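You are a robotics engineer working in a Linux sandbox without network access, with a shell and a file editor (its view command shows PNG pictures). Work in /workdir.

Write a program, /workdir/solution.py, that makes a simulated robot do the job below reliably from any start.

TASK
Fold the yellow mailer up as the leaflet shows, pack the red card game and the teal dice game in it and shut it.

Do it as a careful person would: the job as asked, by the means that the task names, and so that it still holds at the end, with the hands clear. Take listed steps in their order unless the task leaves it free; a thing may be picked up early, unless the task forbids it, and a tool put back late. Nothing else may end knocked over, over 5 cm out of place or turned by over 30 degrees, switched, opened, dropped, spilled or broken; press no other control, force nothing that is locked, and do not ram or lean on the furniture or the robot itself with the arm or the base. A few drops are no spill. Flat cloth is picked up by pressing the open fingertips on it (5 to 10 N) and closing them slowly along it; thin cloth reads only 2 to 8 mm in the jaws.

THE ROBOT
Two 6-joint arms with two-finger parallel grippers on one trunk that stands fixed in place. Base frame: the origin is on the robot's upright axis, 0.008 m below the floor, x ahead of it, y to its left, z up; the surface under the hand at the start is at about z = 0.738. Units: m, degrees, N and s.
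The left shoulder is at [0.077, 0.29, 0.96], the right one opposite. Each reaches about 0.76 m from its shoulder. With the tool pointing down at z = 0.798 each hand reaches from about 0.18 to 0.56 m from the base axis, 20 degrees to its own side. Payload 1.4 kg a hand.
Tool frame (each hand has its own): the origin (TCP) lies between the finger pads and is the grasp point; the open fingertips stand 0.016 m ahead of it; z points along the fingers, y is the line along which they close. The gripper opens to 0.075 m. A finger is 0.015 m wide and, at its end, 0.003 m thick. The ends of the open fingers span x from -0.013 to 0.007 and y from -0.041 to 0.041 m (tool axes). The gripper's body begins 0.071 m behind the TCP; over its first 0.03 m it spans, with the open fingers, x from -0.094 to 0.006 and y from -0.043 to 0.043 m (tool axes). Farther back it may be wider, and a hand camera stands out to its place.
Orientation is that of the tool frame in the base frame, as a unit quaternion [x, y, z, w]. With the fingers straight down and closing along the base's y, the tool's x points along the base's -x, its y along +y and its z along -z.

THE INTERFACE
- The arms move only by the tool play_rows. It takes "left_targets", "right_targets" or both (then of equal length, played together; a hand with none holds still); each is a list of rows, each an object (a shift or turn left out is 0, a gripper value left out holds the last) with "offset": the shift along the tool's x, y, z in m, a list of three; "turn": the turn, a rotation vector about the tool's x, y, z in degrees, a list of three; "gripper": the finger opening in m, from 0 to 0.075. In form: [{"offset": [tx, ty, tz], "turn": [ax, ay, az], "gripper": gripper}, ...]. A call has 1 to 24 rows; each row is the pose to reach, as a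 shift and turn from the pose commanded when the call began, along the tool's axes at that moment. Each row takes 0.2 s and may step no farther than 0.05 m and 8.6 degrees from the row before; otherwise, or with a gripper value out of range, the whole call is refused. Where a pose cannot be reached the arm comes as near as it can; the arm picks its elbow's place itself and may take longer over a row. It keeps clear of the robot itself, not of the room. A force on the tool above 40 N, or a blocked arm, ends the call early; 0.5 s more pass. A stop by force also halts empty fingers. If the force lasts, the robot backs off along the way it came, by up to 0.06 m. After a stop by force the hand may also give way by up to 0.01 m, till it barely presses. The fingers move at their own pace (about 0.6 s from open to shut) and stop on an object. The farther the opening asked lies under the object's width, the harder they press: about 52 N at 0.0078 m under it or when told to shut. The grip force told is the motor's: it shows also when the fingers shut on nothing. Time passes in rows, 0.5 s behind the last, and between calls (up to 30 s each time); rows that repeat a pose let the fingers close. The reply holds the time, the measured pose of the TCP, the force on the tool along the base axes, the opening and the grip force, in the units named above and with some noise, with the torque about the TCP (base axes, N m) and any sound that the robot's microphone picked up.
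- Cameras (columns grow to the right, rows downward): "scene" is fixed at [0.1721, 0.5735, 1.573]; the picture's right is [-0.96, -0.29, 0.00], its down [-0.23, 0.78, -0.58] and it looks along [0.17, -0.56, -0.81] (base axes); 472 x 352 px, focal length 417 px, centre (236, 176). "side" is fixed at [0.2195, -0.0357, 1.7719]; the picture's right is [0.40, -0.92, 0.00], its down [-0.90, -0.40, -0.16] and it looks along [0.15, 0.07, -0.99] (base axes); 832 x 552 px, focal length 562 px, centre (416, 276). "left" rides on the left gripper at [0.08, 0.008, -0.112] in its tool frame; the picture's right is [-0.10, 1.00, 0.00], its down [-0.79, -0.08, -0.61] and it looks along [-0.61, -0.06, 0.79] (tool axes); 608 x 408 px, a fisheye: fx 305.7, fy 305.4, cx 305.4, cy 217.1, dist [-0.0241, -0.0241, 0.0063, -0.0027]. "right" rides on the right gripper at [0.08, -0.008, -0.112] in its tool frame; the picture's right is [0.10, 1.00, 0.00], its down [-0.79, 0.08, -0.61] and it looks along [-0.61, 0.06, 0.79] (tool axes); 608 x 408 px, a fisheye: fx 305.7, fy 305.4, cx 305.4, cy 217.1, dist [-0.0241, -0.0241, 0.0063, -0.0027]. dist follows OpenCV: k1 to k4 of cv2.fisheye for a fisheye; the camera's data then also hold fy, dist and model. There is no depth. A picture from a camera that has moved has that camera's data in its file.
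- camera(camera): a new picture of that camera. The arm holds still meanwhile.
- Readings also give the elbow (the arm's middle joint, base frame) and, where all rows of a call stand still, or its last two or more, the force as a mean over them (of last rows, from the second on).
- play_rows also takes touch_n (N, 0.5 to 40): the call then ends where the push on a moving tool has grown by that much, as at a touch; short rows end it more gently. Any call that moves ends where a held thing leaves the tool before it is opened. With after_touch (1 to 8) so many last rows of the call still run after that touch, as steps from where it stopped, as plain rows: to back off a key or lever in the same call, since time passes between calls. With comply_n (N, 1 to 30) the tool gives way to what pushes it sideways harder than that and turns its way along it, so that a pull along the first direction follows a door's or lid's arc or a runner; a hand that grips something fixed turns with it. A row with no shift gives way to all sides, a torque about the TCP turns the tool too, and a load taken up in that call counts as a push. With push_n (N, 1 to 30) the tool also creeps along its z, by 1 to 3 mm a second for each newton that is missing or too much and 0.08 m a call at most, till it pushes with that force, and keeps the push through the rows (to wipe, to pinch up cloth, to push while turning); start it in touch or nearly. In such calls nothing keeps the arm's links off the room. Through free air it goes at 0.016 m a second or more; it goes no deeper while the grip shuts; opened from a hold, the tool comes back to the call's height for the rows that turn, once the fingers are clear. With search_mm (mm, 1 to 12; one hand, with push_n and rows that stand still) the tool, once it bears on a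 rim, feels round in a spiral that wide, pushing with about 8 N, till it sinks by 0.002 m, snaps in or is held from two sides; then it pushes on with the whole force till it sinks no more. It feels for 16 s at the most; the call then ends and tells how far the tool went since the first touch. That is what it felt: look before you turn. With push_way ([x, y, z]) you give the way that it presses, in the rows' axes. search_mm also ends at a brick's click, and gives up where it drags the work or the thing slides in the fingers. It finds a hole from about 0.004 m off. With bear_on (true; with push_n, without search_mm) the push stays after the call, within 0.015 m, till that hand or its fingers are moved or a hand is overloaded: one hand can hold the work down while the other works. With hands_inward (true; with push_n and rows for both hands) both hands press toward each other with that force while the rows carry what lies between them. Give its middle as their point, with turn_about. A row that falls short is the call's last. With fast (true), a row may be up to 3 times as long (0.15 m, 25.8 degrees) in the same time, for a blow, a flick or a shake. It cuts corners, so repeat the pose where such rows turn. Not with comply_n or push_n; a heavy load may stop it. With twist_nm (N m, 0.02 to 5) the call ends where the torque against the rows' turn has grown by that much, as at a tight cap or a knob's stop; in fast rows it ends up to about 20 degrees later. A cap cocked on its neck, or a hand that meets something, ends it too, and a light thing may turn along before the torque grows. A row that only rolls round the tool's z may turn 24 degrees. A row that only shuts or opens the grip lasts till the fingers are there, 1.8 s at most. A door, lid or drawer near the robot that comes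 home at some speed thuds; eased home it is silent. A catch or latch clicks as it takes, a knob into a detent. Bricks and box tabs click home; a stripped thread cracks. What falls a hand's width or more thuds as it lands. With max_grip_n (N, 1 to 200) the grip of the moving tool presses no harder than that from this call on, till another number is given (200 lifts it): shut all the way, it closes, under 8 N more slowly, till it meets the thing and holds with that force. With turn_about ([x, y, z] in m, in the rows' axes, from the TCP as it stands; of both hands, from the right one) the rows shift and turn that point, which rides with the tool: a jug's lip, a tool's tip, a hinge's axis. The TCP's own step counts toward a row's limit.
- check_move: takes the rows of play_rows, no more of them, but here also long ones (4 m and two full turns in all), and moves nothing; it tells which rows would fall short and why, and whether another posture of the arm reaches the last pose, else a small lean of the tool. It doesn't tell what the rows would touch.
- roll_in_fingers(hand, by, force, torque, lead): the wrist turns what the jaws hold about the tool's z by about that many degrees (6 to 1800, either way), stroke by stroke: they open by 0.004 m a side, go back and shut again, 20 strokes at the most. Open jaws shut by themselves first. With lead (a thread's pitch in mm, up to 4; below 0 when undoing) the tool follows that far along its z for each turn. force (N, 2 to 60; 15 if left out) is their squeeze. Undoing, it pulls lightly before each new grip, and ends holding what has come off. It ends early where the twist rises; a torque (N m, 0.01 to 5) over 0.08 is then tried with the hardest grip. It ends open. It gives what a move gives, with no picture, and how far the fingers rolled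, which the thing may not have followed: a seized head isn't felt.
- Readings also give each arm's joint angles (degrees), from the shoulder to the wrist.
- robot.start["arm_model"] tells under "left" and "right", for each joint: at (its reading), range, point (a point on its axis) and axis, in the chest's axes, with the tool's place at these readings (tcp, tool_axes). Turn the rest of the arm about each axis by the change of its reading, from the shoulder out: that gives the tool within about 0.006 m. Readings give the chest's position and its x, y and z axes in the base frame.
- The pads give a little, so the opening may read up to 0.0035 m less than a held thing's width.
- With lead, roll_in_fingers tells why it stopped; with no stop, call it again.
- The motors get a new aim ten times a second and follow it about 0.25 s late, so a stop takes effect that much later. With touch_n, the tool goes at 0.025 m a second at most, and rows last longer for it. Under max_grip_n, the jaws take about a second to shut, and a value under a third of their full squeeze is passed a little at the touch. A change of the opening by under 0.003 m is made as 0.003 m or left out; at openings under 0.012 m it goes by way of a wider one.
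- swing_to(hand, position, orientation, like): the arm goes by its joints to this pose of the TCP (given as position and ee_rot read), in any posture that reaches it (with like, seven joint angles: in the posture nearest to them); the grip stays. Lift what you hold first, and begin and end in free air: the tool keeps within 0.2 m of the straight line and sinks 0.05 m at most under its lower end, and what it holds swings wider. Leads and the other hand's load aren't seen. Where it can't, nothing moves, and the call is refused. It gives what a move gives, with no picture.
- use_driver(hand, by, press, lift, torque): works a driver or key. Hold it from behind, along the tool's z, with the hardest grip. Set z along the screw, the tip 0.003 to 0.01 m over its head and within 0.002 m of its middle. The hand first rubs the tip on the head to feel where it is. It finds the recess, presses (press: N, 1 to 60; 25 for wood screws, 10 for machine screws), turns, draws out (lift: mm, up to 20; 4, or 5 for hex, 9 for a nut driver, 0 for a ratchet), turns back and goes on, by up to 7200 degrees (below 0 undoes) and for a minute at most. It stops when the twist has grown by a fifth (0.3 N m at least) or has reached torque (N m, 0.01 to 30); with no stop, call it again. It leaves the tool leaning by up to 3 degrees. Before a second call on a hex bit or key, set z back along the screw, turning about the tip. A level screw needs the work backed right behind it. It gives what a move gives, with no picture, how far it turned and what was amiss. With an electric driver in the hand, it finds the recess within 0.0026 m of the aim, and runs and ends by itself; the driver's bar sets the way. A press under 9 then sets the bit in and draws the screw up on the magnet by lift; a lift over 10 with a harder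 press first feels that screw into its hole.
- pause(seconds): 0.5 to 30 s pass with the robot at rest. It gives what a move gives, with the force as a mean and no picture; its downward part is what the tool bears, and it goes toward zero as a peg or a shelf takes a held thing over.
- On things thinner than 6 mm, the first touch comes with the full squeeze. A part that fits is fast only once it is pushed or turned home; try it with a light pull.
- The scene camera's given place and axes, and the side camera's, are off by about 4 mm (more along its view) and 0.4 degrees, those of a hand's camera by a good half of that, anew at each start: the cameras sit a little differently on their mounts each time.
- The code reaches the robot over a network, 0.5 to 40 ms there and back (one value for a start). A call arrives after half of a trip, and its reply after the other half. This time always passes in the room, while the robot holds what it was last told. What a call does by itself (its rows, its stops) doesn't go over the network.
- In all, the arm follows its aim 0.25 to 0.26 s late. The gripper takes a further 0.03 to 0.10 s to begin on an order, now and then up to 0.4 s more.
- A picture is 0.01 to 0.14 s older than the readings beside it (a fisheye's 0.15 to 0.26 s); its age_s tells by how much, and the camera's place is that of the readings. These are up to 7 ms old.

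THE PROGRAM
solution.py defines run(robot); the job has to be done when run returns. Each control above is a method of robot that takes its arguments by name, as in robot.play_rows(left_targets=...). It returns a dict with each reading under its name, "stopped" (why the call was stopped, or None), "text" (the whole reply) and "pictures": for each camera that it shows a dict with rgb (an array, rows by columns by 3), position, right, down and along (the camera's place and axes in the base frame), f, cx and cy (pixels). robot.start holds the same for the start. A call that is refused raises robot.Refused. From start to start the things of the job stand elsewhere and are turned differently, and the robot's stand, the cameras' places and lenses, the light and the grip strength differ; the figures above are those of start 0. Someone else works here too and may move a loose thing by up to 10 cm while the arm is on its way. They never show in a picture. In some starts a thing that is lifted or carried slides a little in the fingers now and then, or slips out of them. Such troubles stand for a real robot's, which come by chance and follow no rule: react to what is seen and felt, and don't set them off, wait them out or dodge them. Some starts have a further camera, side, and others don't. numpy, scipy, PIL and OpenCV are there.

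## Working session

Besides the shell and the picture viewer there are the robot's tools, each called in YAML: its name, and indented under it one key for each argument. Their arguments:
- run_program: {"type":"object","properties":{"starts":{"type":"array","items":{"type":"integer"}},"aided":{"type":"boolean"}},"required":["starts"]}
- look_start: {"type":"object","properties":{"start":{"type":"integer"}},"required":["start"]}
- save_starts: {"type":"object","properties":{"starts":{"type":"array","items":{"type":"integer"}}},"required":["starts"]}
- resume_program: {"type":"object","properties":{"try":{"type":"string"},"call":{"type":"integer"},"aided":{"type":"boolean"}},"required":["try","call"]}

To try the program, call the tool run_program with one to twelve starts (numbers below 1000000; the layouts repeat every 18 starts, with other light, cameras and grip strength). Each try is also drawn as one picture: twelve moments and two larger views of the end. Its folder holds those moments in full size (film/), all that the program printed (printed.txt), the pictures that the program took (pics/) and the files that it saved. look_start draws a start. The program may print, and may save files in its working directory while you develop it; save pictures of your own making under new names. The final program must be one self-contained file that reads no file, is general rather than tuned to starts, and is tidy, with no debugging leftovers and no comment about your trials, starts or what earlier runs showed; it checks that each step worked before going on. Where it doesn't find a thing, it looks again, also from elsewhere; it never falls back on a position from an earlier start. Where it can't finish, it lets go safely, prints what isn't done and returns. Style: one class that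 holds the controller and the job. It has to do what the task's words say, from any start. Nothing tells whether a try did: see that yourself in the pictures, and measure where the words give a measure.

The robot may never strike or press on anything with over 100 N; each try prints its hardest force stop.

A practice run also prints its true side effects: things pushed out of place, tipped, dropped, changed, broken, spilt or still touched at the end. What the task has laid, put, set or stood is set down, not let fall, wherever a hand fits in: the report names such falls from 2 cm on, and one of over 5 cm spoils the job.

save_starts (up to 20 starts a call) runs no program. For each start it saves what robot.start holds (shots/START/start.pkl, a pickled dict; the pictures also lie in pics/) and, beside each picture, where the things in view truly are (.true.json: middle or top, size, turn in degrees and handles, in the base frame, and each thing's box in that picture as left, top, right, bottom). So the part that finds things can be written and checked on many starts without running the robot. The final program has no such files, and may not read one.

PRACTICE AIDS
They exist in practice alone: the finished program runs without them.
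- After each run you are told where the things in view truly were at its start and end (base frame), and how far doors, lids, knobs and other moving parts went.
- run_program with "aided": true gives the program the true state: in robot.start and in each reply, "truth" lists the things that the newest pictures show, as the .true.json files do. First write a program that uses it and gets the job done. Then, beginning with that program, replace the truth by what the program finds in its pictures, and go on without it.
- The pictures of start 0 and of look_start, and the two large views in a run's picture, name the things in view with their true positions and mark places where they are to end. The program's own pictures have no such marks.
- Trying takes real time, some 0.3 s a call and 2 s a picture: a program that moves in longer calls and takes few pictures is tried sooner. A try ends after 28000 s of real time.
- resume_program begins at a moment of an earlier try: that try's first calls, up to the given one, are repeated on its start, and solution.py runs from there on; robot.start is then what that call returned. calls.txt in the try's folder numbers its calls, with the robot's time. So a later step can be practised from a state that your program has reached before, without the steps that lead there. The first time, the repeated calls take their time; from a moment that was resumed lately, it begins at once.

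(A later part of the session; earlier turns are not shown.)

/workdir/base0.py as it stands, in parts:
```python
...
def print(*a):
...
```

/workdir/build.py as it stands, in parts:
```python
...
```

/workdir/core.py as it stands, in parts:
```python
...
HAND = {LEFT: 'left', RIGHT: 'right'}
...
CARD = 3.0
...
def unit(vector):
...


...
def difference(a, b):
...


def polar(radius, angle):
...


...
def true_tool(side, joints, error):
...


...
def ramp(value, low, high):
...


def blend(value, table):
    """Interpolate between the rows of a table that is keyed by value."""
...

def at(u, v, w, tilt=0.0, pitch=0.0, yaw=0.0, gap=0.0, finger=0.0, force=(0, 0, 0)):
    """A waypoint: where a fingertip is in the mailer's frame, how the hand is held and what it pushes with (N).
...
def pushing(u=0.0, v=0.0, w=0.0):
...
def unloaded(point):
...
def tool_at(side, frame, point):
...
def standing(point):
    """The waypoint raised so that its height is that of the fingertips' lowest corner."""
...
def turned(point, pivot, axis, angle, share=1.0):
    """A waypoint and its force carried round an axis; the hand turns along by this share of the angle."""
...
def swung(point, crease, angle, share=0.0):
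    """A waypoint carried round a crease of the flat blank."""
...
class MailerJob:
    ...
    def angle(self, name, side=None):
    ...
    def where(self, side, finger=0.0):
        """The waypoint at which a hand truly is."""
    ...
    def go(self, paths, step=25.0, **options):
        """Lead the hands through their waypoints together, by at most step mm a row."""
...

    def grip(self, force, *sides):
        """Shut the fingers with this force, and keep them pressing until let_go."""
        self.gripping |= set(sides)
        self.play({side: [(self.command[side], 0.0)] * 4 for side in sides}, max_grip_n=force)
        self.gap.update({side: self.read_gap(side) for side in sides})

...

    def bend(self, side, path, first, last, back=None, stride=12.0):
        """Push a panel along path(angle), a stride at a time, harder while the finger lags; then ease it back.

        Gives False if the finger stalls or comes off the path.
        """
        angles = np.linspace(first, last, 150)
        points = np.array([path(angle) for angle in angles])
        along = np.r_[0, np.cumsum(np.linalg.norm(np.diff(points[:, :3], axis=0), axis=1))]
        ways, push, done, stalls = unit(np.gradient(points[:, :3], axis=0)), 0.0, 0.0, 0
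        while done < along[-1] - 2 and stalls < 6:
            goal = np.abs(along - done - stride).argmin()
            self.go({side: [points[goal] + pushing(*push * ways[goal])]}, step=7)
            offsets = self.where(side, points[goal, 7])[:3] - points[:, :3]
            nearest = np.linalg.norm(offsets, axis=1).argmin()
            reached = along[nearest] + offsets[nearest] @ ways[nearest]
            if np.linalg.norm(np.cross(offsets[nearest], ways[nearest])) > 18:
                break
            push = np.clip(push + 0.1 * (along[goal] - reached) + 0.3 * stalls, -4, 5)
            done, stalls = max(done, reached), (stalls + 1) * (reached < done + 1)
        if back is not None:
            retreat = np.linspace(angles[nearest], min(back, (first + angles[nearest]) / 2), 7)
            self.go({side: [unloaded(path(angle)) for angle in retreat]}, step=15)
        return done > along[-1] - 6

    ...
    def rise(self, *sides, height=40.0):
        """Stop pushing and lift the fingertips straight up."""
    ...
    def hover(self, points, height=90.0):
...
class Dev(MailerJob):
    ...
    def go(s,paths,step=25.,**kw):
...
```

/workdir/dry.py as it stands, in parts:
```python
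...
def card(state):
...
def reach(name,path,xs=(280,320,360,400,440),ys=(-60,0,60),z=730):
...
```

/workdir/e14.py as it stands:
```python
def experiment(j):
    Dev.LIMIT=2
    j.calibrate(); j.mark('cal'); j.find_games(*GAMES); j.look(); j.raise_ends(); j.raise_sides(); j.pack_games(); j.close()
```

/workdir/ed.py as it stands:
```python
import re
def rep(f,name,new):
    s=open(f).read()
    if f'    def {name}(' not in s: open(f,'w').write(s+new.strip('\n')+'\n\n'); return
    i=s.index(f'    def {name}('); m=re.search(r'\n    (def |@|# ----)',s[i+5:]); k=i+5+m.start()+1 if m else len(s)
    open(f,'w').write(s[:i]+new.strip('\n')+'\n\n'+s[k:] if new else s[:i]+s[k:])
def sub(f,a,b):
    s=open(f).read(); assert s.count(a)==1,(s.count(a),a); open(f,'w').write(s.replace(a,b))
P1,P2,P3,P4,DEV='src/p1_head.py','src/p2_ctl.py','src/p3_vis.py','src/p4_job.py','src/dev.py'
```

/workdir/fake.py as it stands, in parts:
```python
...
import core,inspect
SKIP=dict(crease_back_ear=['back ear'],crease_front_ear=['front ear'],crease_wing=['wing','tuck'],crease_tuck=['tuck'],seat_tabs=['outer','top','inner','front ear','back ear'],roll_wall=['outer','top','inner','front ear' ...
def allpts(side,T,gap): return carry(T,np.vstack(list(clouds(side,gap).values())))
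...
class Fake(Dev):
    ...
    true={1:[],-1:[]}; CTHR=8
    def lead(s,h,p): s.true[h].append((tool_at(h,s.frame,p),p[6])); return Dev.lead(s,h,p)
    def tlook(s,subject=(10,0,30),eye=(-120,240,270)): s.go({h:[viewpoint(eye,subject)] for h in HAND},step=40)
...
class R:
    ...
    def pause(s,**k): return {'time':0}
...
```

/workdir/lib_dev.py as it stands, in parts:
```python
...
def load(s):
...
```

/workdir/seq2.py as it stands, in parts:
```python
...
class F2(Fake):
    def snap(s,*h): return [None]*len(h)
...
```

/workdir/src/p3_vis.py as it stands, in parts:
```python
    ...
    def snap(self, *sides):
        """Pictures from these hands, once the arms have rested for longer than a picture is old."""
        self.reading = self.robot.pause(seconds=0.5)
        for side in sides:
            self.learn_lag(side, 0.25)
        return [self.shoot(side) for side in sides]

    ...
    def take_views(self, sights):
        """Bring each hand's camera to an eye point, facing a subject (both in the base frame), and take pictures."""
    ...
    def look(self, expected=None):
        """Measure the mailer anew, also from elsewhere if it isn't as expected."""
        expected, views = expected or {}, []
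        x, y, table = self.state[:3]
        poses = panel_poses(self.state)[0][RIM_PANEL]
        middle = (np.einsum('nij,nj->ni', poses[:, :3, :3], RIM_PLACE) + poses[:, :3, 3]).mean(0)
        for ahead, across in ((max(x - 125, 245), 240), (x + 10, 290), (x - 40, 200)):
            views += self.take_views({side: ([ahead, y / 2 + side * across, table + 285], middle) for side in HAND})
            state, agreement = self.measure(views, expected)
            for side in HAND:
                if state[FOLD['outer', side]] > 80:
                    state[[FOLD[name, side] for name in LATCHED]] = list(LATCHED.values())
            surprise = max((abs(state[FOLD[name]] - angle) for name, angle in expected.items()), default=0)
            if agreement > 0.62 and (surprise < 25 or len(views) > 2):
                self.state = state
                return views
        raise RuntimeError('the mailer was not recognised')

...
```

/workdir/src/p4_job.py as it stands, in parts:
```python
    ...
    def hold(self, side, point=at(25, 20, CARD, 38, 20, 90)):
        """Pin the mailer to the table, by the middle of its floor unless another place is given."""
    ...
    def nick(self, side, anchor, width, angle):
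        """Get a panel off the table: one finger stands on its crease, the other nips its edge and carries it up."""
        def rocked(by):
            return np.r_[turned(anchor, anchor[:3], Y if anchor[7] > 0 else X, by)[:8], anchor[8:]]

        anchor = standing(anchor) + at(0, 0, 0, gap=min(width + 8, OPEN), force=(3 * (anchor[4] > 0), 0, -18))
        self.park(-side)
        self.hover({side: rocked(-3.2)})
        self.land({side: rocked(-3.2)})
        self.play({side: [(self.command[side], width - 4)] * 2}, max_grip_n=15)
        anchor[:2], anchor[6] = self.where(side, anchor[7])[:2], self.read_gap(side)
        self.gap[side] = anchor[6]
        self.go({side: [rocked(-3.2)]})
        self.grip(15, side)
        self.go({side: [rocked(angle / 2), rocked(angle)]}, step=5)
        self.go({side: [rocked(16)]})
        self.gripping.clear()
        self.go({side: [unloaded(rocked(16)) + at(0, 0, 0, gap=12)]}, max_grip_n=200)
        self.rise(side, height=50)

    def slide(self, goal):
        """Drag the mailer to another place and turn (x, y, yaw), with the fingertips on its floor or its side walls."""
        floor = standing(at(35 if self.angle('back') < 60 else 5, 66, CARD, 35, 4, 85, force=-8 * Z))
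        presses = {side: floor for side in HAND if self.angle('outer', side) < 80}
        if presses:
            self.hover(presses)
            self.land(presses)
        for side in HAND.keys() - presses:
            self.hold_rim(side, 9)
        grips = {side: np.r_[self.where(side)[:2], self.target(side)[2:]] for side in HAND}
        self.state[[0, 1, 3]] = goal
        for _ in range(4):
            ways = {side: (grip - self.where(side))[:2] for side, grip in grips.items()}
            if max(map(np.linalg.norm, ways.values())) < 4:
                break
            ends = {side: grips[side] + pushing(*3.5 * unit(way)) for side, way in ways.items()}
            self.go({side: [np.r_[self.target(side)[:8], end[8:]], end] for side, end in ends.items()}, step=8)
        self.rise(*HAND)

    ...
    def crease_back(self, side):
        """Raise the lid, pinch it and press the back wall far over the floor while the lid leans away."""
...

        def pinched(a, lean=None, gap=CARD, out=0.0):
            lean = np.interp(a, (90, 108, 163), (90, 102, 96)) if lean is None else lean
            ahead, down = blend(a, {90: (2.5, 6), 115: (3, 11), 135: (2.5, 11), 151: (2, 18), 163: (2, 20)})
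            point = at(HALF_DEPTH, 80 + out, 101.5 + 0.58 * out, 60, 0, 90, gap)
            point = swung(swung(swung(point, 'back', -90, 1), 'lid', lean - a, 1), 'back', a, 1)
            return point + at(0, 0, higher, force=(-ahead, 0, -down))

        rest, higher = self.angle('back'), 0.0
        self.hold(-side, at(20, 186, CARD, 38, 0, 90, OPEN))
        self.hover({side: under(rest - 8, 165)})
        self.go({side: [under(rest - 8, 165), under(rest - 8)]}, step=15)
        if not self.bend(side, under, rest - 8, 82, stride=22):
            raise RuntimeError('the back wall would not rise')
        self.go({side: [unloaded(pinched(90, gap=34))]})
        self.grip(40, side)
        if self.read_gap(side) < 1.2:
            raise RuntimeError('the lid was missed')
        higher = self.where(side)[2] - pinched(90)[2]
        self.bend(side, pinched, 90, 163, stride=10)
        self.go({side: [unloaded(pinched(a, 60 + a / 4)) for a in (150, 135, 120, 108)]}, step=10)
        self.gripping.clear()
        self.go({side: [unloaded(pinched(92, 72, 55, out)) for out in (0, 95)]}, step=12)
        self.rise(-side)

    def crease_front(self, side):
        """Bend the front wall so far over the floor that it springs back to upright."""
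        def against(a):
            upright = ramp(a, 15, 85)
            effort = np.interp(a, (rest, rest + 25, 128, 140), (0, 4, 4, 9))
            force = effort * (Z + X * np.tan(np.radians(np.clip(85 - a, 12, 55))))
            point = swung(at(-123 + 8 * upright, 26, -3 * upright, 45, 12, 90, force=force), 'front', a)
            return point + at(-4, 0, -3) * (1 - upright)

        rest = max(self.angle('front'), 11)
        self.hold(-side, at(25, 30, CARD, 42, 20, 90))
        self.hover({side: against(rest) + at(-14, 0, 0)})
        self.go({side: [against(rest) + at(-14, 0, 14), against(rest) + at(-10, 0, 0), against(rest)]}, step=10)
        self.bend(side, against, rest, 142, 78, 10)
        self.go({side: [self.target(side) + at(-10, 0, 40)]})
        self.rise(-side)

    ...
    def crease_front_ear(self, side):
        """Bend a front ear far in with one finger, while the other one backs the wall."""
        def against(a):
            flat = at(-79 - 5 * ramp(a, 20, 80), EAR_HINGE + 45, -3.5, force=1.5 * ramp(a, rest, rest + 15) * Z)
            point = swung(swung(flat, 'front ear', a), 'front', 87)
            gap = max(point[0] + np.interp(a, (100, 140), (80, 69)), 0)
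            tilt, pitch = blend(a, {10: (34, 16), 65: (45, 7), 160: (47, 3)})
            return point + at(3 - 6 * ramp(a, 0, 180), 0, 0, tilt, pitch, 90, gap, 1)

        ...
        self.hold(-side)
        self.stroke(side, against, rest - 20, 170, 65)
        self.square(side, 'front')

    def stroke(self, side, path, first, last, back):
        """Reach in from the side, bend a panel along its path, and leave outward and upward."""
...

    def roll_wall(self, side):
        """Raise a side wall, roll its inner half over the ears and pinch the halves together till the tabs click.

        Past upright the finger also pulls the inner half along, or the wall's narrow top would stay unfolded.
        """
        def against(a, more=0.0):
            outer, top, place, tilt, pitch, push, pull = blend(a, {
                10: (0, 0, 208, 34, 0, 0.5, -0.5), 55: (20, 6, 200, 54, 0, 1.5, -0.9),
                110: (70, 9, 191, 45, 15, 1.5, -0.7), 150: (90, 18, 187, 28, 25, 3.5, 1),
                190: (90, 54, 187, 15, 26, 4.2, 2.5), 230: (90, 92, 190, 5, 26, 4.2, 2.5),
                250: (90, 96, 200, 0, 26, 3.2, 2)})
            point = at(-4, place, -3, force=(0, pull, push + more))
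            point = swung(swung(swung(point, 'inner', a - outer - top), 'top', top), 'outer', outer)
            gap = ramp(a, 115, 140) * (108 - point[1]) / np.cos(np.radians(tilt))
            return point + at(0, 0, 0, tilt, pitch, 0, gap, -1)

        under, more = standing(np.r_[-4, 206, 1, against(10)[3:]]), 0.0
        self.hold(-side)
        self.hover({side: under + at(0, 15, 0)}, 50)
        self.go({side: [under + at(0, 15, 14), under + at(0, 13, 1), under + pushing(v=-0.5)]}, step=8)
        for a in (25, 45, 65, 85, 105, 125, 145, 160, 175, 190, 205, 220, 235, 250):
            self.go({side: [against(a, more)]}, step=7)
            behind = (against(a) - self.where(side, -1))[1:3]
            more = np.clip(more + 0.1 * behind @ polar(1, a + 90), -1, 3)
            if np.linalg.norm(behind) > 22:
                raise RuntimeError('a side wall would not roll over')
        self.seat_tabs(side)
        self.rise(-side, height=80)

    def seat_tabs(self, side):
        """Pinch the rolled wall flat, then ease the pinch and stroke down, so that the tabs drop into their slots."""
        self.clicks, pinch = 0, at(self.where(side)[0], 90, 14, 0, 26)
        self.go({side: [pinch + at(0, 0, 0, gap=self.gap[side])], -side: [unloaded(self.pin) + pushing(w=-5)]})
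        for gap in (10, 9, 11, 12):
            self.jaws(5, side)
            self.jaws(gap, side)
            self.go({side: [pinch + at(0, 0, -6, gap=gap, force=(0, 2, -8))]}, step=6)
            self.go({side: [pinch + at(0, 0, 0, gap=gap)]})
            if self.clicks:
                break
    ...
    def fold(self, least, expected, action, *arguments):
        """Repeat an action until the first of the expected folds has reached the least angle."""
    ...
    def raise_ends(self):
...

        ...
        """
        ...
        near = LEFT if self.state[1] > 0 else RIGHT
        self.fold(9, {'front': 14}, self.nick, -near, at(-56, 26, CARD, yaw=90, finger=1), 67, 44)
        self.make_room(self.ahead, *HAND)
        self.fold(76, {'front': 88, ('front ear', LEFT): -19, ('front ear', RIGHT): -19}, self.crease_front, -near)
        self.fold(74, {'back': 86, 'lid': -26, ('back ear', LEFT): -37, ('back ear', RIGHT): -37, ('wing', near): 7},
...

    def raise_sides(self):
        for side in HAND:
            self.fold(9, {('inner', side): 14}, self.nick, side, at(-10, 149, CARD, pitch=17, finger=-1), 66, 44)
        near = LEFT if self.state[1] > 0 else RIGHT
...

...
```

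```bash
cd /workdir && cat > t.py <<'P'
from opt import *
for t in pickle.load(open('runs/061_start0/trace.pkl','rb')):
    if t['n'] in(129,): print(t['n'],len(t['rows']),t['rows'][::3].round().astype(int).tolist(),t['q'])
for tilt,v in ((0,26),(15,40),(30,60),(40,60),(50,60)):
    a=standing(at(-56,v,3,tilt,0,90,0,1))+at(0,0,0,gap=64)
    for nm,ang in (('s',-3),('e',44)): reach(f'{tilt} {v} {nm}',[turned(a,a[:3],Y,ang)+at(0,0,-20*(ang<0))],(335,360,385,415),(-80,0,80))
P
python t.py
```

```text
129 9 [[53, 51, 98, 39, 82, -35], [48, 59, 82, 52, 74, -43], [43, 74, 57, 70, 67, -52]] [46.8 81.9 28.6 90.3 83.9 37.5]
0 26 s     |335:  34C  34C  34C |360:  48p  59C  50e |385:  45p  58p  54e |415:  42p  55p  60e
0 26 e     |335: -18p   2p  11p |360: -32e  -5p   6p |385: -50e -17p  -0p |415: -72e -24p  -9p
15 40 s    |335:  33C  33C  30e |360:  58C  49e  35e |385:  70p  54e  40e |415:  67p  60e  46e
15 40 e    |335:  13p  19p  21p |360:   5p  13p  15p |385: -11p   6p  10p |415: -24e  -4p   2p
30 60 s    |335:  32C  28e  18e |360:  48e  33e  24e |385:  52e  38e  29e |415:  58e  45e  37e
30 60 e    |335:  37p  33p  27p |360:  30p  27p  22p |385:  22p  21p  17p |415:  12p  13p  10p
40 60 s    |335:  32C  22e  14e |360:  39e  27e  20e |385:  44e  32e  26e |415:  50e  39e  34e
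40 60 e    |335:  32y  34y  31p |360:  32y  34y  26p |385:  32y  30p  21p |415:  29p  22p  14p
50 60 s    |335:  24C  17e  13e |360:  33e  23e  19e |385:  38e  28e  25e |415:  44e  35e  33e
50 60 e    |335:  26y  26y  32y |360:  26y  27y  30p |385:  26y  27y  24p |415:  26y  28y  18p
```

```bash
cd /workdir && grep -A14 "def crease_front(" runs/039_start3/solution.py | sed -n 4,15p; grep -E "^ 1(2[4-9]|3[0-7]) " runs/039_start3/log.txt | cut -c1-100; python tr.py 061_start3 140 146 0 1; python tr.py 061_start3 259 276 1 1; python tr.py 061_start3 319 345 -1 1
```

```text
            upright = ramp(a, 15, 85)
            point = swung(at(-123 + 8 * upright, 26, -3 * upright, 45, 12, 90), 'front', a)
            push = (Z + X * np.tan(np.radians(np.clip(75 - a, 12, 55)))) * effort
            return point + at(-4, 0, -3) * (1 - upright) + pushing(*swung(pushing(*push), 'front', a)[8:])

        rest = max(self.state[FOLD['front']], 9)
        self.hover({side: against(rest) + at(-14, 0, 0)}, 60)
        self.go({side: [against(rest) + at(-14, 0, 14), against(rest) + at(-10, 0, 0), against(rest)]}, step=8)
        self.follow(side, [against(a, np.interp(a, (rest - 5, rest + 25, 130, 145), (0, 4.2, 4.2, 9)))
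                           for a in np.linspace(rest, 176, 40)])
        self.go({side: [against(a) for a in np.linspace(176, 80, 7)] + [against(80) + at(-10, 0, 40)]}, step=12)

 124 r[-36 23 27] e[-15 -3 -2] F[6.2 0.3 -13.2] g0 front=146 Lfe=-26 Rfe=-26
 125 r[-36 23 27] e[-15 -3 -2] F[6.6 -0.1 -14.4] g0 front=147 Lfe=-28 Rfe=-28
 126 r[-36 23 27] e[-15 -3 -1] F[6.7 -0.5 -15.1] g0 Lfe=-29 Rfe=-29
 127 r[-36 23 27] e[-15 -3 -1] F[6.7 -0.5 -15.1] g0 Lfe=-30 Rfe=-30
 128 r[-36 23 27] e[-15 -3 -1] F[6.7 -0.5 -15.1] g0 front=148
 129 r[-36 23 27] e[-15 -3 -1] F[6.6 -0.5 -15.1] g0 
 130 r[-36 23 27] e[-15 -3 -1] F[6.6 -0.4 -15. ] g0 Lfe=-31 Rfe=-31
 131 r[-36 23 27] e[-15 -3 -1] F[6.6 -0.3 -14.9] g0 Lfe=-32 Rfe=-32
 132 r[-36 23 26] e[-15 -3 -2] F[6.6 -0.3 -14.8] g0 Lfe=-33 Rfe=-33
 133 r[-36 23 26] e[-15 -3 -2] F[6.5 -0.2 -14.6] g0 
 134 r[-36 23 26] e[-15 -3 -2] F[6.5 -0.1 -14.5] g0 Lfe=-34 Rfe=-34
 135 r[-36 22 26] e[-16 -4 -2] F[6.4 0. -14.6] g0 front=149 Lfe=-38 Rfe=-38
 136 r[-87 25 93] e[1 -1 1] F[0.5 -1. -1. ] g0 front=89 Lfe=-19 Rfe=-19
 137 l[26 30 87] e[1 0 -1] F[-0.4 1.1 0.6] g0 
front88 [371.1  -3.7 732.3  -3.1]
140 l -30 23 36 46 11 90 e -4 -3 0 F 4 0 -9 g0 M=373 -3 733 -3 0
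141 l -30 23 36 46 11 90 e -4 -3 0 F 4 0 -9 g0
142 l -30 23 36 46 11 90 e -3 -3 0 F 5 0 -9 g0 Lfe=-18 Rfe=-18
143 l -30 22 36 46 11 90 e -3 -4 -1 F 5 0 -9 g0 Lfe=-20 Rfe=-20
144 l -79 26 51 45 12 90 e 1 0 0 F 0 0 0 g0 front=127 Lfe=-6 Rfe=-6 Rw=20
145 l -92 27 89 45 12 90 e -2 1 -1 F 0 0 0 g0
Lfe87 [374.7   0.7 732.3  -3.1]
259 l -80 172 90 34 16 90 e 0 0 0 F 0 0 0 g0 M=374 1 733 -3 0
260 l -52 153 24 29 23 88 e 27 22 8 F 0 0 0 g0 Lfe=15 front=83
261 l -62 137 17 34 16 89 e 2 2 0 F 0 0 0 g14 Lfe=1 front=81
262 l -38 129 22 38 14 91 e 7 -3 4 F 1 -1 0 g32 Lfe=3
263 l -26 115 23 44 8 91 e 1 -1 1 F 0 0 0 g52
264 l -22 99 24 45 6 90 e 0 -1 0 F 0 0 0 g57
265 l -20 83 23 46 6 90 e 1 0 -1 F 0 0 0 g57
266 l -27 68 23 46 4 90 e -1 0 -1 F 0 0 0 g48
267 l -39 57 22 46 4 90 e -2 1 -1 F 0 0 0 g34 front=84
268 l -53 49 21 47 3 90 e -1 1 -1 F 0 0 0 g20
269 l -56 48 21 47 3 90 e -1 2 -1 F 0 0 0 g17
270 l -28 112 21 45 7 90 e -2 -1 -1 F 0 0 0 g54 front=81
271 l -26 174 76 45 7 90 e -1 0 -2 F 0 0 0 g54
272 l -91 171 90 45 12 90 e 1 -1 0 F 0 0 0 g0 Rw=8
273 l -91 65 28 45 12 90 e 0 -1 0 F 0 0 0 g0
274 l -77 65 38 45 12 90 e 1 -1 1 F 1 0 0 g0 front=83
275 l -68 65 40 45 12 90 e -1 -1 0 F 2 0 0 g0 front=94
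276 l -83 66 34 45 12 90 e 1 0 -1 F 0 0 0 g0 front=81
Lo90 [375.5  -0.  732.3  -2.6]
319 l -3 221 51 34 0 0 e 1 0 1 F 0 0 0 g0 M=376 1 733 -2 0
320 l -2 209 4 34 0 0 e 2 3 2 F 0 -1 0 g0 Li=17
321 l -3 203 24 40 0 0 e 1 1 -1 F 0 -1 0 g0 Li=24 Lt=4 Lo=5
322 l -3 189 47 50 0 0 e 1 -1 0 F 0 -2 0 g0 Li=30 Lt=7 Lo=12
323 l -3 173 63 51 3 1 e 1 1 -5 F 0 -2 0 g0 Li=36 Lt=10 Lo=20
324 l -5 144 83 49 8 0 e -1 -1 -3 F 0 -2 -1 g0 Lo=41 Lw=0
325 l -7 116 91 45 13 0 e -3 1 -4 F 0 -2 -1 g0 Li=30 Lt=8 Lo=64
326 l -8 90 91 39 18 0 e -4 -2 -2 F 0 -2 -1 g7 Li=29 Lo=83 Lfe=88 Lbe=89
327 l -8 69 88 31 23 1 e -4 -4 1 F 0 -2 -2 g40 Lt=13 Li=40 Lo=90 Lfe=90
328 l -7 61 80 26 24 0 e -3 -4 0 F 0 -2 -3 g47 Lt=27 Li=44 Lbe=90
329 l -7 57 72 21 25 1 e -3 -4 0 F 0 -2 -3 g50 Lt=41 Li=46
330 l -7 56 63 16 25 1 e -3 -4 -1 F 0 -2 -4 g50 Lt=58 Lfe=93
331 l -7 57 53 12 25 1 e -3 -2 -2 F 0 -1 -4 g50 Lt=72 Li=49
332 l -7 61 43 8 25 0 e -3 0 -3 F 0 0 -4 g47 Lt=74 Li=65
333 l -8 67 31 4 25 0 e -4 3 -4 F 0 1 -4 g44 Lo=88 Li=78 Lt=77 Lfe=89 front=83
334 l -9 72 18 0 25 0 e -5 3 -5 F 0 1 -3 g38 Li=90
335 l -8 64 18 2 26 1 e 0 -7 4 F 0 0 0 g38 Li=85 Lt=75
336 l -7 83 17 1 27 0 e 2 -3 3 F 0 0 0 g9 Lo=90 Li=112 Lt=68
337 l -7 82 17 1 26 0 e 1 -3 3 F 0 0 0 g10
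338 l -9 85 9 0 26 0 e -1 -1 1 F 0 2 -8 g10 Li=110 Lt=70
339 l -11 83 9 0 26 0 e -3 -2 -5 F 0 0 0 g10
340 l -11 84 9 0 26 0 e -3 -2 -5 F 0 0 0 g9
341 l -11 81 11 0 26 0 e -2 -3 -3 F 0 0 0 g11
342 l -11 85 9 0 25 0 e -3 0 1 F 0 2 -8 g10
343 l -13 83 10 0 25 0 e -4 -2 -4 F 0 0 0 g9
344 l -13 84 10 0 25 0 e -4 -2 -4 F 0 0 0 g9
345 l -12 82 10 0 25 0 e -4 -3 -4 F 0 0 0 g11
```

```bash
cd /workdir && for r in 052 053 054 055; do echo == $r; grep -E "[RL][ti]=" runs/${r}_start3/log.txt | sed -E 's/ e\[[^]]*\]//g; s/ l\[[^]]*\] F\[[^]]*\] g0.0//' | grep -E "^ " | cut -c1-95 | tail -12; done; python tr.py 061_start0 338 346 -1 -1;  python tr.py 061_start0 373 382 -1 -1
```

```text
== 052
 332 Lo=64 Lt=8 Li=31 Lfe=87
 333 l[-7 91 89] F[0.2 -1.1 -0.5] g7.2 Lo=82 Lt=7 Li=30 Lfe=89
 334 l[-7 69 88] F[0.3 -1.3 -2.3] g40 Lo=90 Lt=14 Li=42 Lfe=90
 335 l[-7 61 81] F[0.4 -1.3 -3. ] g47 Lt=22 Li=50 Lbe=-64
 336 l[-7 57 72] F[0.2 -0.9 -3.1] g50 Lt=38 Li=52
 337 l[-6 56 62] F[-0.1 -0.6 -3.2] g50 Lt=56
 338 l[-8 57 51] F[-0.2 0.4 -2.9] g50 Lo=86 Lt=75 Lfe=89 Lbe=-53
 339 l[-8 60 42] F[-0.2 1.1 -3. ] g47 Lo=87 Lt=76 Li=64 Lbe=-54
 340 l[-8 65 31] F[0. 1.6 -2.6] g44 Lo=88 Lt=87 Li=68 Lbe=-58
 341 l[-8 68 20] F[0.4 2. -2.1] g38 Lo=89 Lt=92 Li=71 Lfe=90 Lbe=-59
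 grip [8.3] front=87 Lo=90 Lt=69 Li=111 Lbe=-66
 343 l[-40 150 109] F[-0.2 0. 0.4] g30 Lo=51 Lt=47 Li=59 Lfe=86
== 053
 271 r[-8 69 88] F[0.6 -0.7 -2.4] g40 Ro=90 Rt=13 Ri=40 Rfe=90 Rbe=90
 272 r[-8 61 80] F[0.3 -0.6 -1.5] g47 Rt=25 Ri=47
 273 r[-7 57 71] F[0.1 -0.1 -1.7] g50 Rt=39 Ri=49
 274 r[-7 56 63] F[-0.1 -0.1 -2.5] g50 Rt=53
 275 r[-7 58 51] F[-0.1 0.6 -2.3] g50 Rt=73
 276 r[-7 64 39] F[-0.5 1.1 -1.5] g47 Ro=88 Rt=94 Ri=48 Rfe=89 Rbe=89
 277 r[-8 65 31] F[0.1 1.7 -1.9] g44 Ro=89 Rt=98 Ri=53 Rfe=90 Rbe=90
 278 r[-7 69 21] F[0.2 2.1 -1.6] g38 Ri=63
 279 r[-10 84 14] F[-0.7 2. -1.1] g38 Ri=62
 jaws 7 [8.6] Ro=90 Rt=70 Ri=111
 283 r[-10 88 14] F[-1. 1.7 -10. ] g8.6 Ri=110
 jaws 30 [29.5] Rt=69 Ri=109
== 054
 279 r[-6 83 13] F[-0. 1.5 -0.3] g39 Ri=60
== 055
 279 r[-3 80 17] F[0.6 1.2 -0.4] g39 front=89 back=87 lid=-27 Lt=-1 Lfe=-19 Lbe=-37 Ro=89 Rt=98
 jaws 5 [8.6] front=88 Ro=90 Rt=75 Ri=105 M[398 -31 733] -11
 jaws 10 [10.1] Rt=78 Ri=102
 282 r[-6 90 8] F[-0.1 2.3 -7.4] g10.1 back=88 Rt=82 Ri=99 M[396 -33 733] -11
 jaws 30 [29.9] Ri=98
 357 l[-6 81 19] F[0.4 1.4 -0.9] g41 r[25 18 9] F[0.4 0. -5.7] g0.0 Li=57
 jaws 5 [8.6] front=88 Lo=90 Lt=74 Li=106
 jaws 10 [10.1] Lt=78 Li=101
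 360 l[-8 89 10] F[0.3 2.3 -8.6] g9.7 front=89 back=89 Lt=81 Li=99 M[398 -32 733] -11
 jaws 30 [29.5] Lt=82 Li=98
Ro90 [398.2  19.3 736.7  -0.3]
338 r -4 221 50 34 0 0 e 0 0 0 F 0 0 0 g0 M=391 19 740 0 0
339 r -4 217 4 33 0 -1 e 0 11 2 F 0 -1 0 g0 Ri=5 Rt=-5
340 r -3 198 26 42 0 0 e 1 -5 2 F 0 -1 0 g0 Ri=14 Rt=-2
341 r -3 185 49 50 0 0 e 1 -5 2 F 0 -1 0 g0
342 r -7 168 65 52 2 0 e -3 -3 -3 F 0 -1 0 g0
343 r -6 144 83 49 8 0 e -2 -1 -3 F 0 -1 -1 g0 Rw=0
344 r -6 116 90 45 13 -1 e -2 0 -4 F 0 0 -1 g0
345 r -7 90 90 39 18 0 e -3 -2 -3 F 0 -1 -1 g8
346 r -9 69 84 31 23 0 e -5 -5 -3 F 0 -2 -1 g40
Ro90' [399.3  18.4 736.7  -0.5]
373 r -5 221 50 34 0 0 e -1 0 0 F 0 0 0 g0 M=392 18 740 0 0
374 r -5 216 4 33 0 -1 e -1 10 2 F 0 -1 0 g0 Ri=11
375 r -5 210 22 39 0 -1 e -1 8 -3 F 0 -1 0 g0 Ri=25 Rt=3
376 r -4 188 48 50 0 0 e 0 -1 2 F 0 -2 1 g0 Ri=35 Rt=8 Ro=10
377 r -5 171 64 52 3 0 e -1 0 -3 F 0 -2 0 g0 Ri=38 Rt=10 Ro=21
378 r -5 145 84 49 8 0 e -1 0 -2 F 0 -2 -1 g0 Ro=42 Rw=0
379 r -7 115 89 45 13 -1 e -3 0 -5 F 0 -2 -1 g0 Ri=31 Rt=7 Ro=66
380 r -8 90 90 39 18 0 e -4 -2 -3 F 0 -2 -2 g7 Ri=29 Ro=85 Rbe=89
381 r -7 68 89 32 23 1 e -3 -6 2 F 0 -3 -2 g40 Rt=13 Ri=42 Ro=91 Rfe=92 Rbe=94
382 r -7 60 81 26 24 1 e -3 -5 1 F 0 -2 -3 g47 Rt=22 Ri=48 Rfe=94 Rbe=101
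```

```bash
cd /workdir && python tr.py 061_start0 317 327 0 -1; python tr.py 061_start0 383 384 -1 -1; python tr.py 061_start0 204 219 0 1
```

```text
Rfe87 [395.6  19.5 736.7  -0.3]
317 r -53 111 18 45 7 90 e -1 -1 -2 F 0 0 0 g53 M=391 19 740 0 0
318 r -51 172 75 45 7 90 e 1 0 0 F 0 0 0 g53
319 r -90 171 90 45 12 90 e 1 -1 0 F 0 0 0 g0 Lw=10
320 r -91 65 28 45 12 90 e 0 -1 0 F 0 0 0 g0
321 r -77 64 37 45 12 90 e 2 -2 0 F 1 0 0 g0 front=78
322 r -65 65 41 45 12 90 e 2 -1 1 F 2 0 0 g0 front=90
323 r -84 66 33 45 12 90 e -1 0 -2 F 0 0 0 g0 front=74
324 r -82 171 90 45 12 90 e 2 -1 0 F 0 0 0 g0
326 r -60 135 210 25 15 62 e 0 1 -1 F 0 0 0 g75 Rw=0 Li=15
Ro90' [399.3  18.4 736.7  -0.5]
383 r -6 56 73 21 25 1 e -2 -5 0 F 0 -2 -3 g50 M=392 18 740 0 0
384 r -6 55 64 16 25 1 e -2 -5 0 F 0 -2 -4 g50 Rt=42 Ri=58 Rfe=98
back86 [393.9  15.8 736.7  -0.2]
204 l 56 85 93 60 3 94 e 3 5 -4 F -3 0 -7 g2 M=388 15 740 0 0
205 l 49 86 92 60 5 97 e 3 6 -4 F -3 0 -8 g2 lid=-5 back=103 Lfe=-1
206 l 39 85 89 60 6 100 e 1 5 -5 F -3 0 -10 g2 lid=-10 back=112
207 l 28 85 83 60 6 100 e 0 5 -6 F -3 0 -11 g2 lid=-23 back=124
208 l 20 85 76 60 6 100 e 3 5 -5 F -3 0 -11 g2 lid=-33
209 l 16 86 72 60 5 99 e 6 6 0 F -2 0 -15 g2 Lbe=-5 Rbe=-5 lid=-39
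210 l 13 86 67 60 5 98 e 6 6 0 F -2 0 -18 g2 Lbe=-12 Rbe=-12 lid=-43
211 l 11 86 64 60 5 98 e 6 6 4 F -2 0 -20 g2 Lbe=-20 Rbe=-20 lid=-47
212 l 10 86 62 60 5 97 e 7 6 6 F -2 0 -21 g2 Lbe=-25 Rbe=-25 lid=-49
213 l 10 86 61 60 4 97 e 7 6 6 F -2 0 -22 g2 Lbe=-30 Rbe=-30 lid=-51
214 l 9 86 60 60 4 97 e 6 6 5 F -3 0 -23 g2 Lbe=-36 Rbe=-36 lid=-53
215 l 8 86 58 60 4 97 e 5 6 3 F -3 0 -23 g2 Lbe=-43 Rbe=-43 lid=-55
216 l 7 86 55 60 4 96 e 5 6 0 F -3 0 -24 g2 Lbe=-53 Rbe=-53 lid=-58 Rw=0
217 l 47 85 91 59 -1 87 e 0 5 -3 F 0 0 0 g2 Lbe=-30 Rbe=-30 lid=-24 back=110
218 l 88 174 143 59 -6 77 e -4 -1 -5 F 0 0 0 g55 Lw=10
```

```bash
cd /workdir
python - <<'P'
from ed import *
sub(P2,"def bend(self, side, path, first, last, back=None, stride=12.0):","def bend(self, side, path, first, last, back=None, stride=12.0, dwell=0.0):")
sub(P2,"        if back is not None:\n","        if dwell:\n            self.wait(dwell)\n        if back is not None:\n")
sub(P2,"    def grip(self",'''    def wait(self, seconds):
        self.reading = self.robot.pause(seconds=seconds)

    def grip(self''')
sub(P3,"self.reading = self.robot.pause(seconds=0.5)","self.wait(0.5)")
sub(P3,"""        for ahead, across in ((max(x - 125, 245), 240), (x + 10, 290), (x - 40, 200)):
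            views += self.take_views({side: ([ahead, y / 2 + side * across, table + 285], middle) for side in HAND})
""","""        before, beside, above = (max(x - 135, 245), 240), (x - 5, 280), (x - 40, 200)
        for eyes in ((before, beside), (beside, before), (above, above)):
            views += self.take_views({side: ([ahead, y / 2 + side * across, table + 285], middle)
                                      for side, (ahead, across) in zip(HAND, eyes)})
""")
sub(P4,"force=(3 * (anchor[4] > 0), 0, -18)","force=(3 * (anchor[4] > 0), -3 * (anchor[3] > 0), -18)")
sub(P4,"rocked(angle)]}, step=5)\n","rocked(angle)]}, step=5)\n        self.wait(2.5)\n")
sub(P4,"self.fold(9, {'front': 14}, self.nick, -near, at(-56, 26, CARD, yaw=90, finger=1), 67, 44)","self.fold(9, {'front': 17}, self.nick, near, at(-56, 50, CARD, 24, 0, 90, finger=1), 67, 44)")
sub(P4,"{('inner', side): 14}","{('inner', side): 18}")
sub(P4,"""        for _ in range(4):
            ways = {side: (grip - self.where(side))[:2] for side, grip in grips.items()}""","""        for drag in (3.5, 4.2, 5, 6):
            ways = {side: (grip - self.where(side))[:2] for side, grip in grips.items()}""")
sub(P4,"pushing(*3.5 * unit(way))","pushing(*drag * way / max(np.linalg.norm(way), 9))")
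sub(P4,"(0, 4, 4, 9))","(0, 4, 4, 12))")
sub(P4,"self.bend(side, against, rest, 142, 78, 10)","self.bend(side, against, rest, 143, 78, 10, dwell=5)")
sub(P4,"rest, higher = self.angle('back'), 0.0","rest, higher = self.angle('back') + 0.43 * self.angle('lid'), 0.0")
sub(P4,"self.bend(side, pinched, 90, 163, stride=10)","self.bend(side, pinched, 90, 163, stride=10, dwell=1.5)")
sub(P4,"self.stroke(side, against, rest - 20, 170, 65)","self.stroke(side, against, rest - 28, 170, 65)")
rep(P4,'roll_wall','''
    def roll_wall(self, side):
        """Raise a side wall, roll its inner half over the ears and pinch the halves together till the tabs click.

        Past upright the finger presses near the wall's narrow top, since that has to fold fully for the tabs to go in.
        """
        def against(a, more=0.0):
            outer, top, place, tilt, pitch, push, pull = blend(a, {
                10: (0, 0, 206, 38, 0, 0.5, -0.5), 55: (20, 6, 199, 54, 0, 1.5, -0.9),
                110: (70, 9, 188, 45, 15, 1.5, -1), 150: (90, 22, 181, 28, 25, 3.7, 0),
                190: (90, 58, 179, 15, 26, 5, 2), 230: (90, 96, 182, 5, 26, 5.5, 3),
                250: (90, 97, 198, 0, 26, 3.2, 2)})
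            point = at(-4, place, -3, force=(0, pull, push + more))
            point = swung(swung(swung(point, 'inner', a - outer - top), 'top', top), 'outer', outer)
            gap = ramp(a, 115, 140) * (107 - point[1]) / np.cos(np.radians(tilt))
            return point + at(0, 0, 0, tilt, pitch, 0, gap, -1)

        rest, rolled, more = self.angle('outer', side), 0.0, 0.0
        self.hold(-side)
        if rest < 25:
            under = standing(np.r_[-4, 205, 1, against(10)[3:]])
            self.hover({side: under + at(0, 23, 0)}, 50)
            self.go({side: [under + at(0, 23, 14), under + at(0, 22, 0), under + pushing(v=-0.5)]}, step=8)
        else:
            behind = at(-4, 141, -3, 55, 15, 0, 55, 1, force=2 * Z)
            self.hover({side: swung(behind, 'outer', rest - 20)})
            self.go({side: [unloaded(swung(behind, 'outer', rest - 20))]}, step=12)
            self.bend(side, lambda a: swung(behind, 'outer', a), rest - 20, 88)
            rolled = 90 + self.angle('top', side) + self.angle('inner', side)
        for a in (25, 45, 65, 85, 105, 125, 145, 160, 175, 190, 205, 220, 232, 234, 236, 250):
            if a > rolled:
                self.go({side: [against(a, more)]}, step=7)
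                missing = (against(a) - self.where(side, -1))[1:3]
                more = np.clip(more + 0.1 * missing @ polar(1, a + 90), -1.5, 3)
                if np.linalg.norm(missing) > 22:
                    raise RuntimeError('a side wall would not roll over')
        self.seat_tabs(side)
        self.rise(-side, height=80)
''')
sub(P4,"self.fold(76, {'front': 88,","self.fold(80, {'front': 88,")
sub('fake.py',"s.true[h].append((tool_at(h,s.frame,p),p[6])); return Dev.lead(s,h,p)","""
        T=tool_at(h,s.frame,p); s.true[h].append((T,p[6])); o=Dev.lead(s,h,p); d=np.linalg.norm(difference(T,true_tool(h,s.aim[h],s.error[h]))[3:])
        if d>2.5: print('call',s.robot.n,'margin %.0f X'%-d,np.round(p[:7]).astype(int))
        return o""")
P
cat > d.sh <<'P'
python build.py; (python seq2.py $1 $3 > /tmp/a &  python seq2.py $2 $3 > /tmp/b; wait); cat /tmp/a /tmp/b | sed -E 's/(; [LR]be card[LR]w |; [LR]fe cardfront -1|; ([LR]w|tuck) cardlid -1|; slide card[^ ]* -?[0-9]*)(\[[^]]*\])?//g'
P
chmod +x d.sh; ./d.sh "10 12" "13 4" -v; python build.py e14.py
```

```text
10 [248. -92.] back mC -2[16 30 7 42 6 90 0]; slide [385. -15.  -1.] 
12 [ 468. -151.] slide [416. -75.  -6.] ; back mX -18[168 151 44 68 0 25 70]; Lbe mX -31[ 90 172 90 66 -3 0 0]; slide [416.   0.   0.] 
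13 [353. -56.] slide [398. -75.  -6.] ; back mX -5[ 91 175 152 61 -9 74 55]; slide [385. -90.  -8.] ; slide [385.   0.   0.] 
4 [307.  66.] slide [385.  65.   5.] ; back mX -4[ 91 175 152 61 -9 74 55]; slide [385.   0.   0.] 
```

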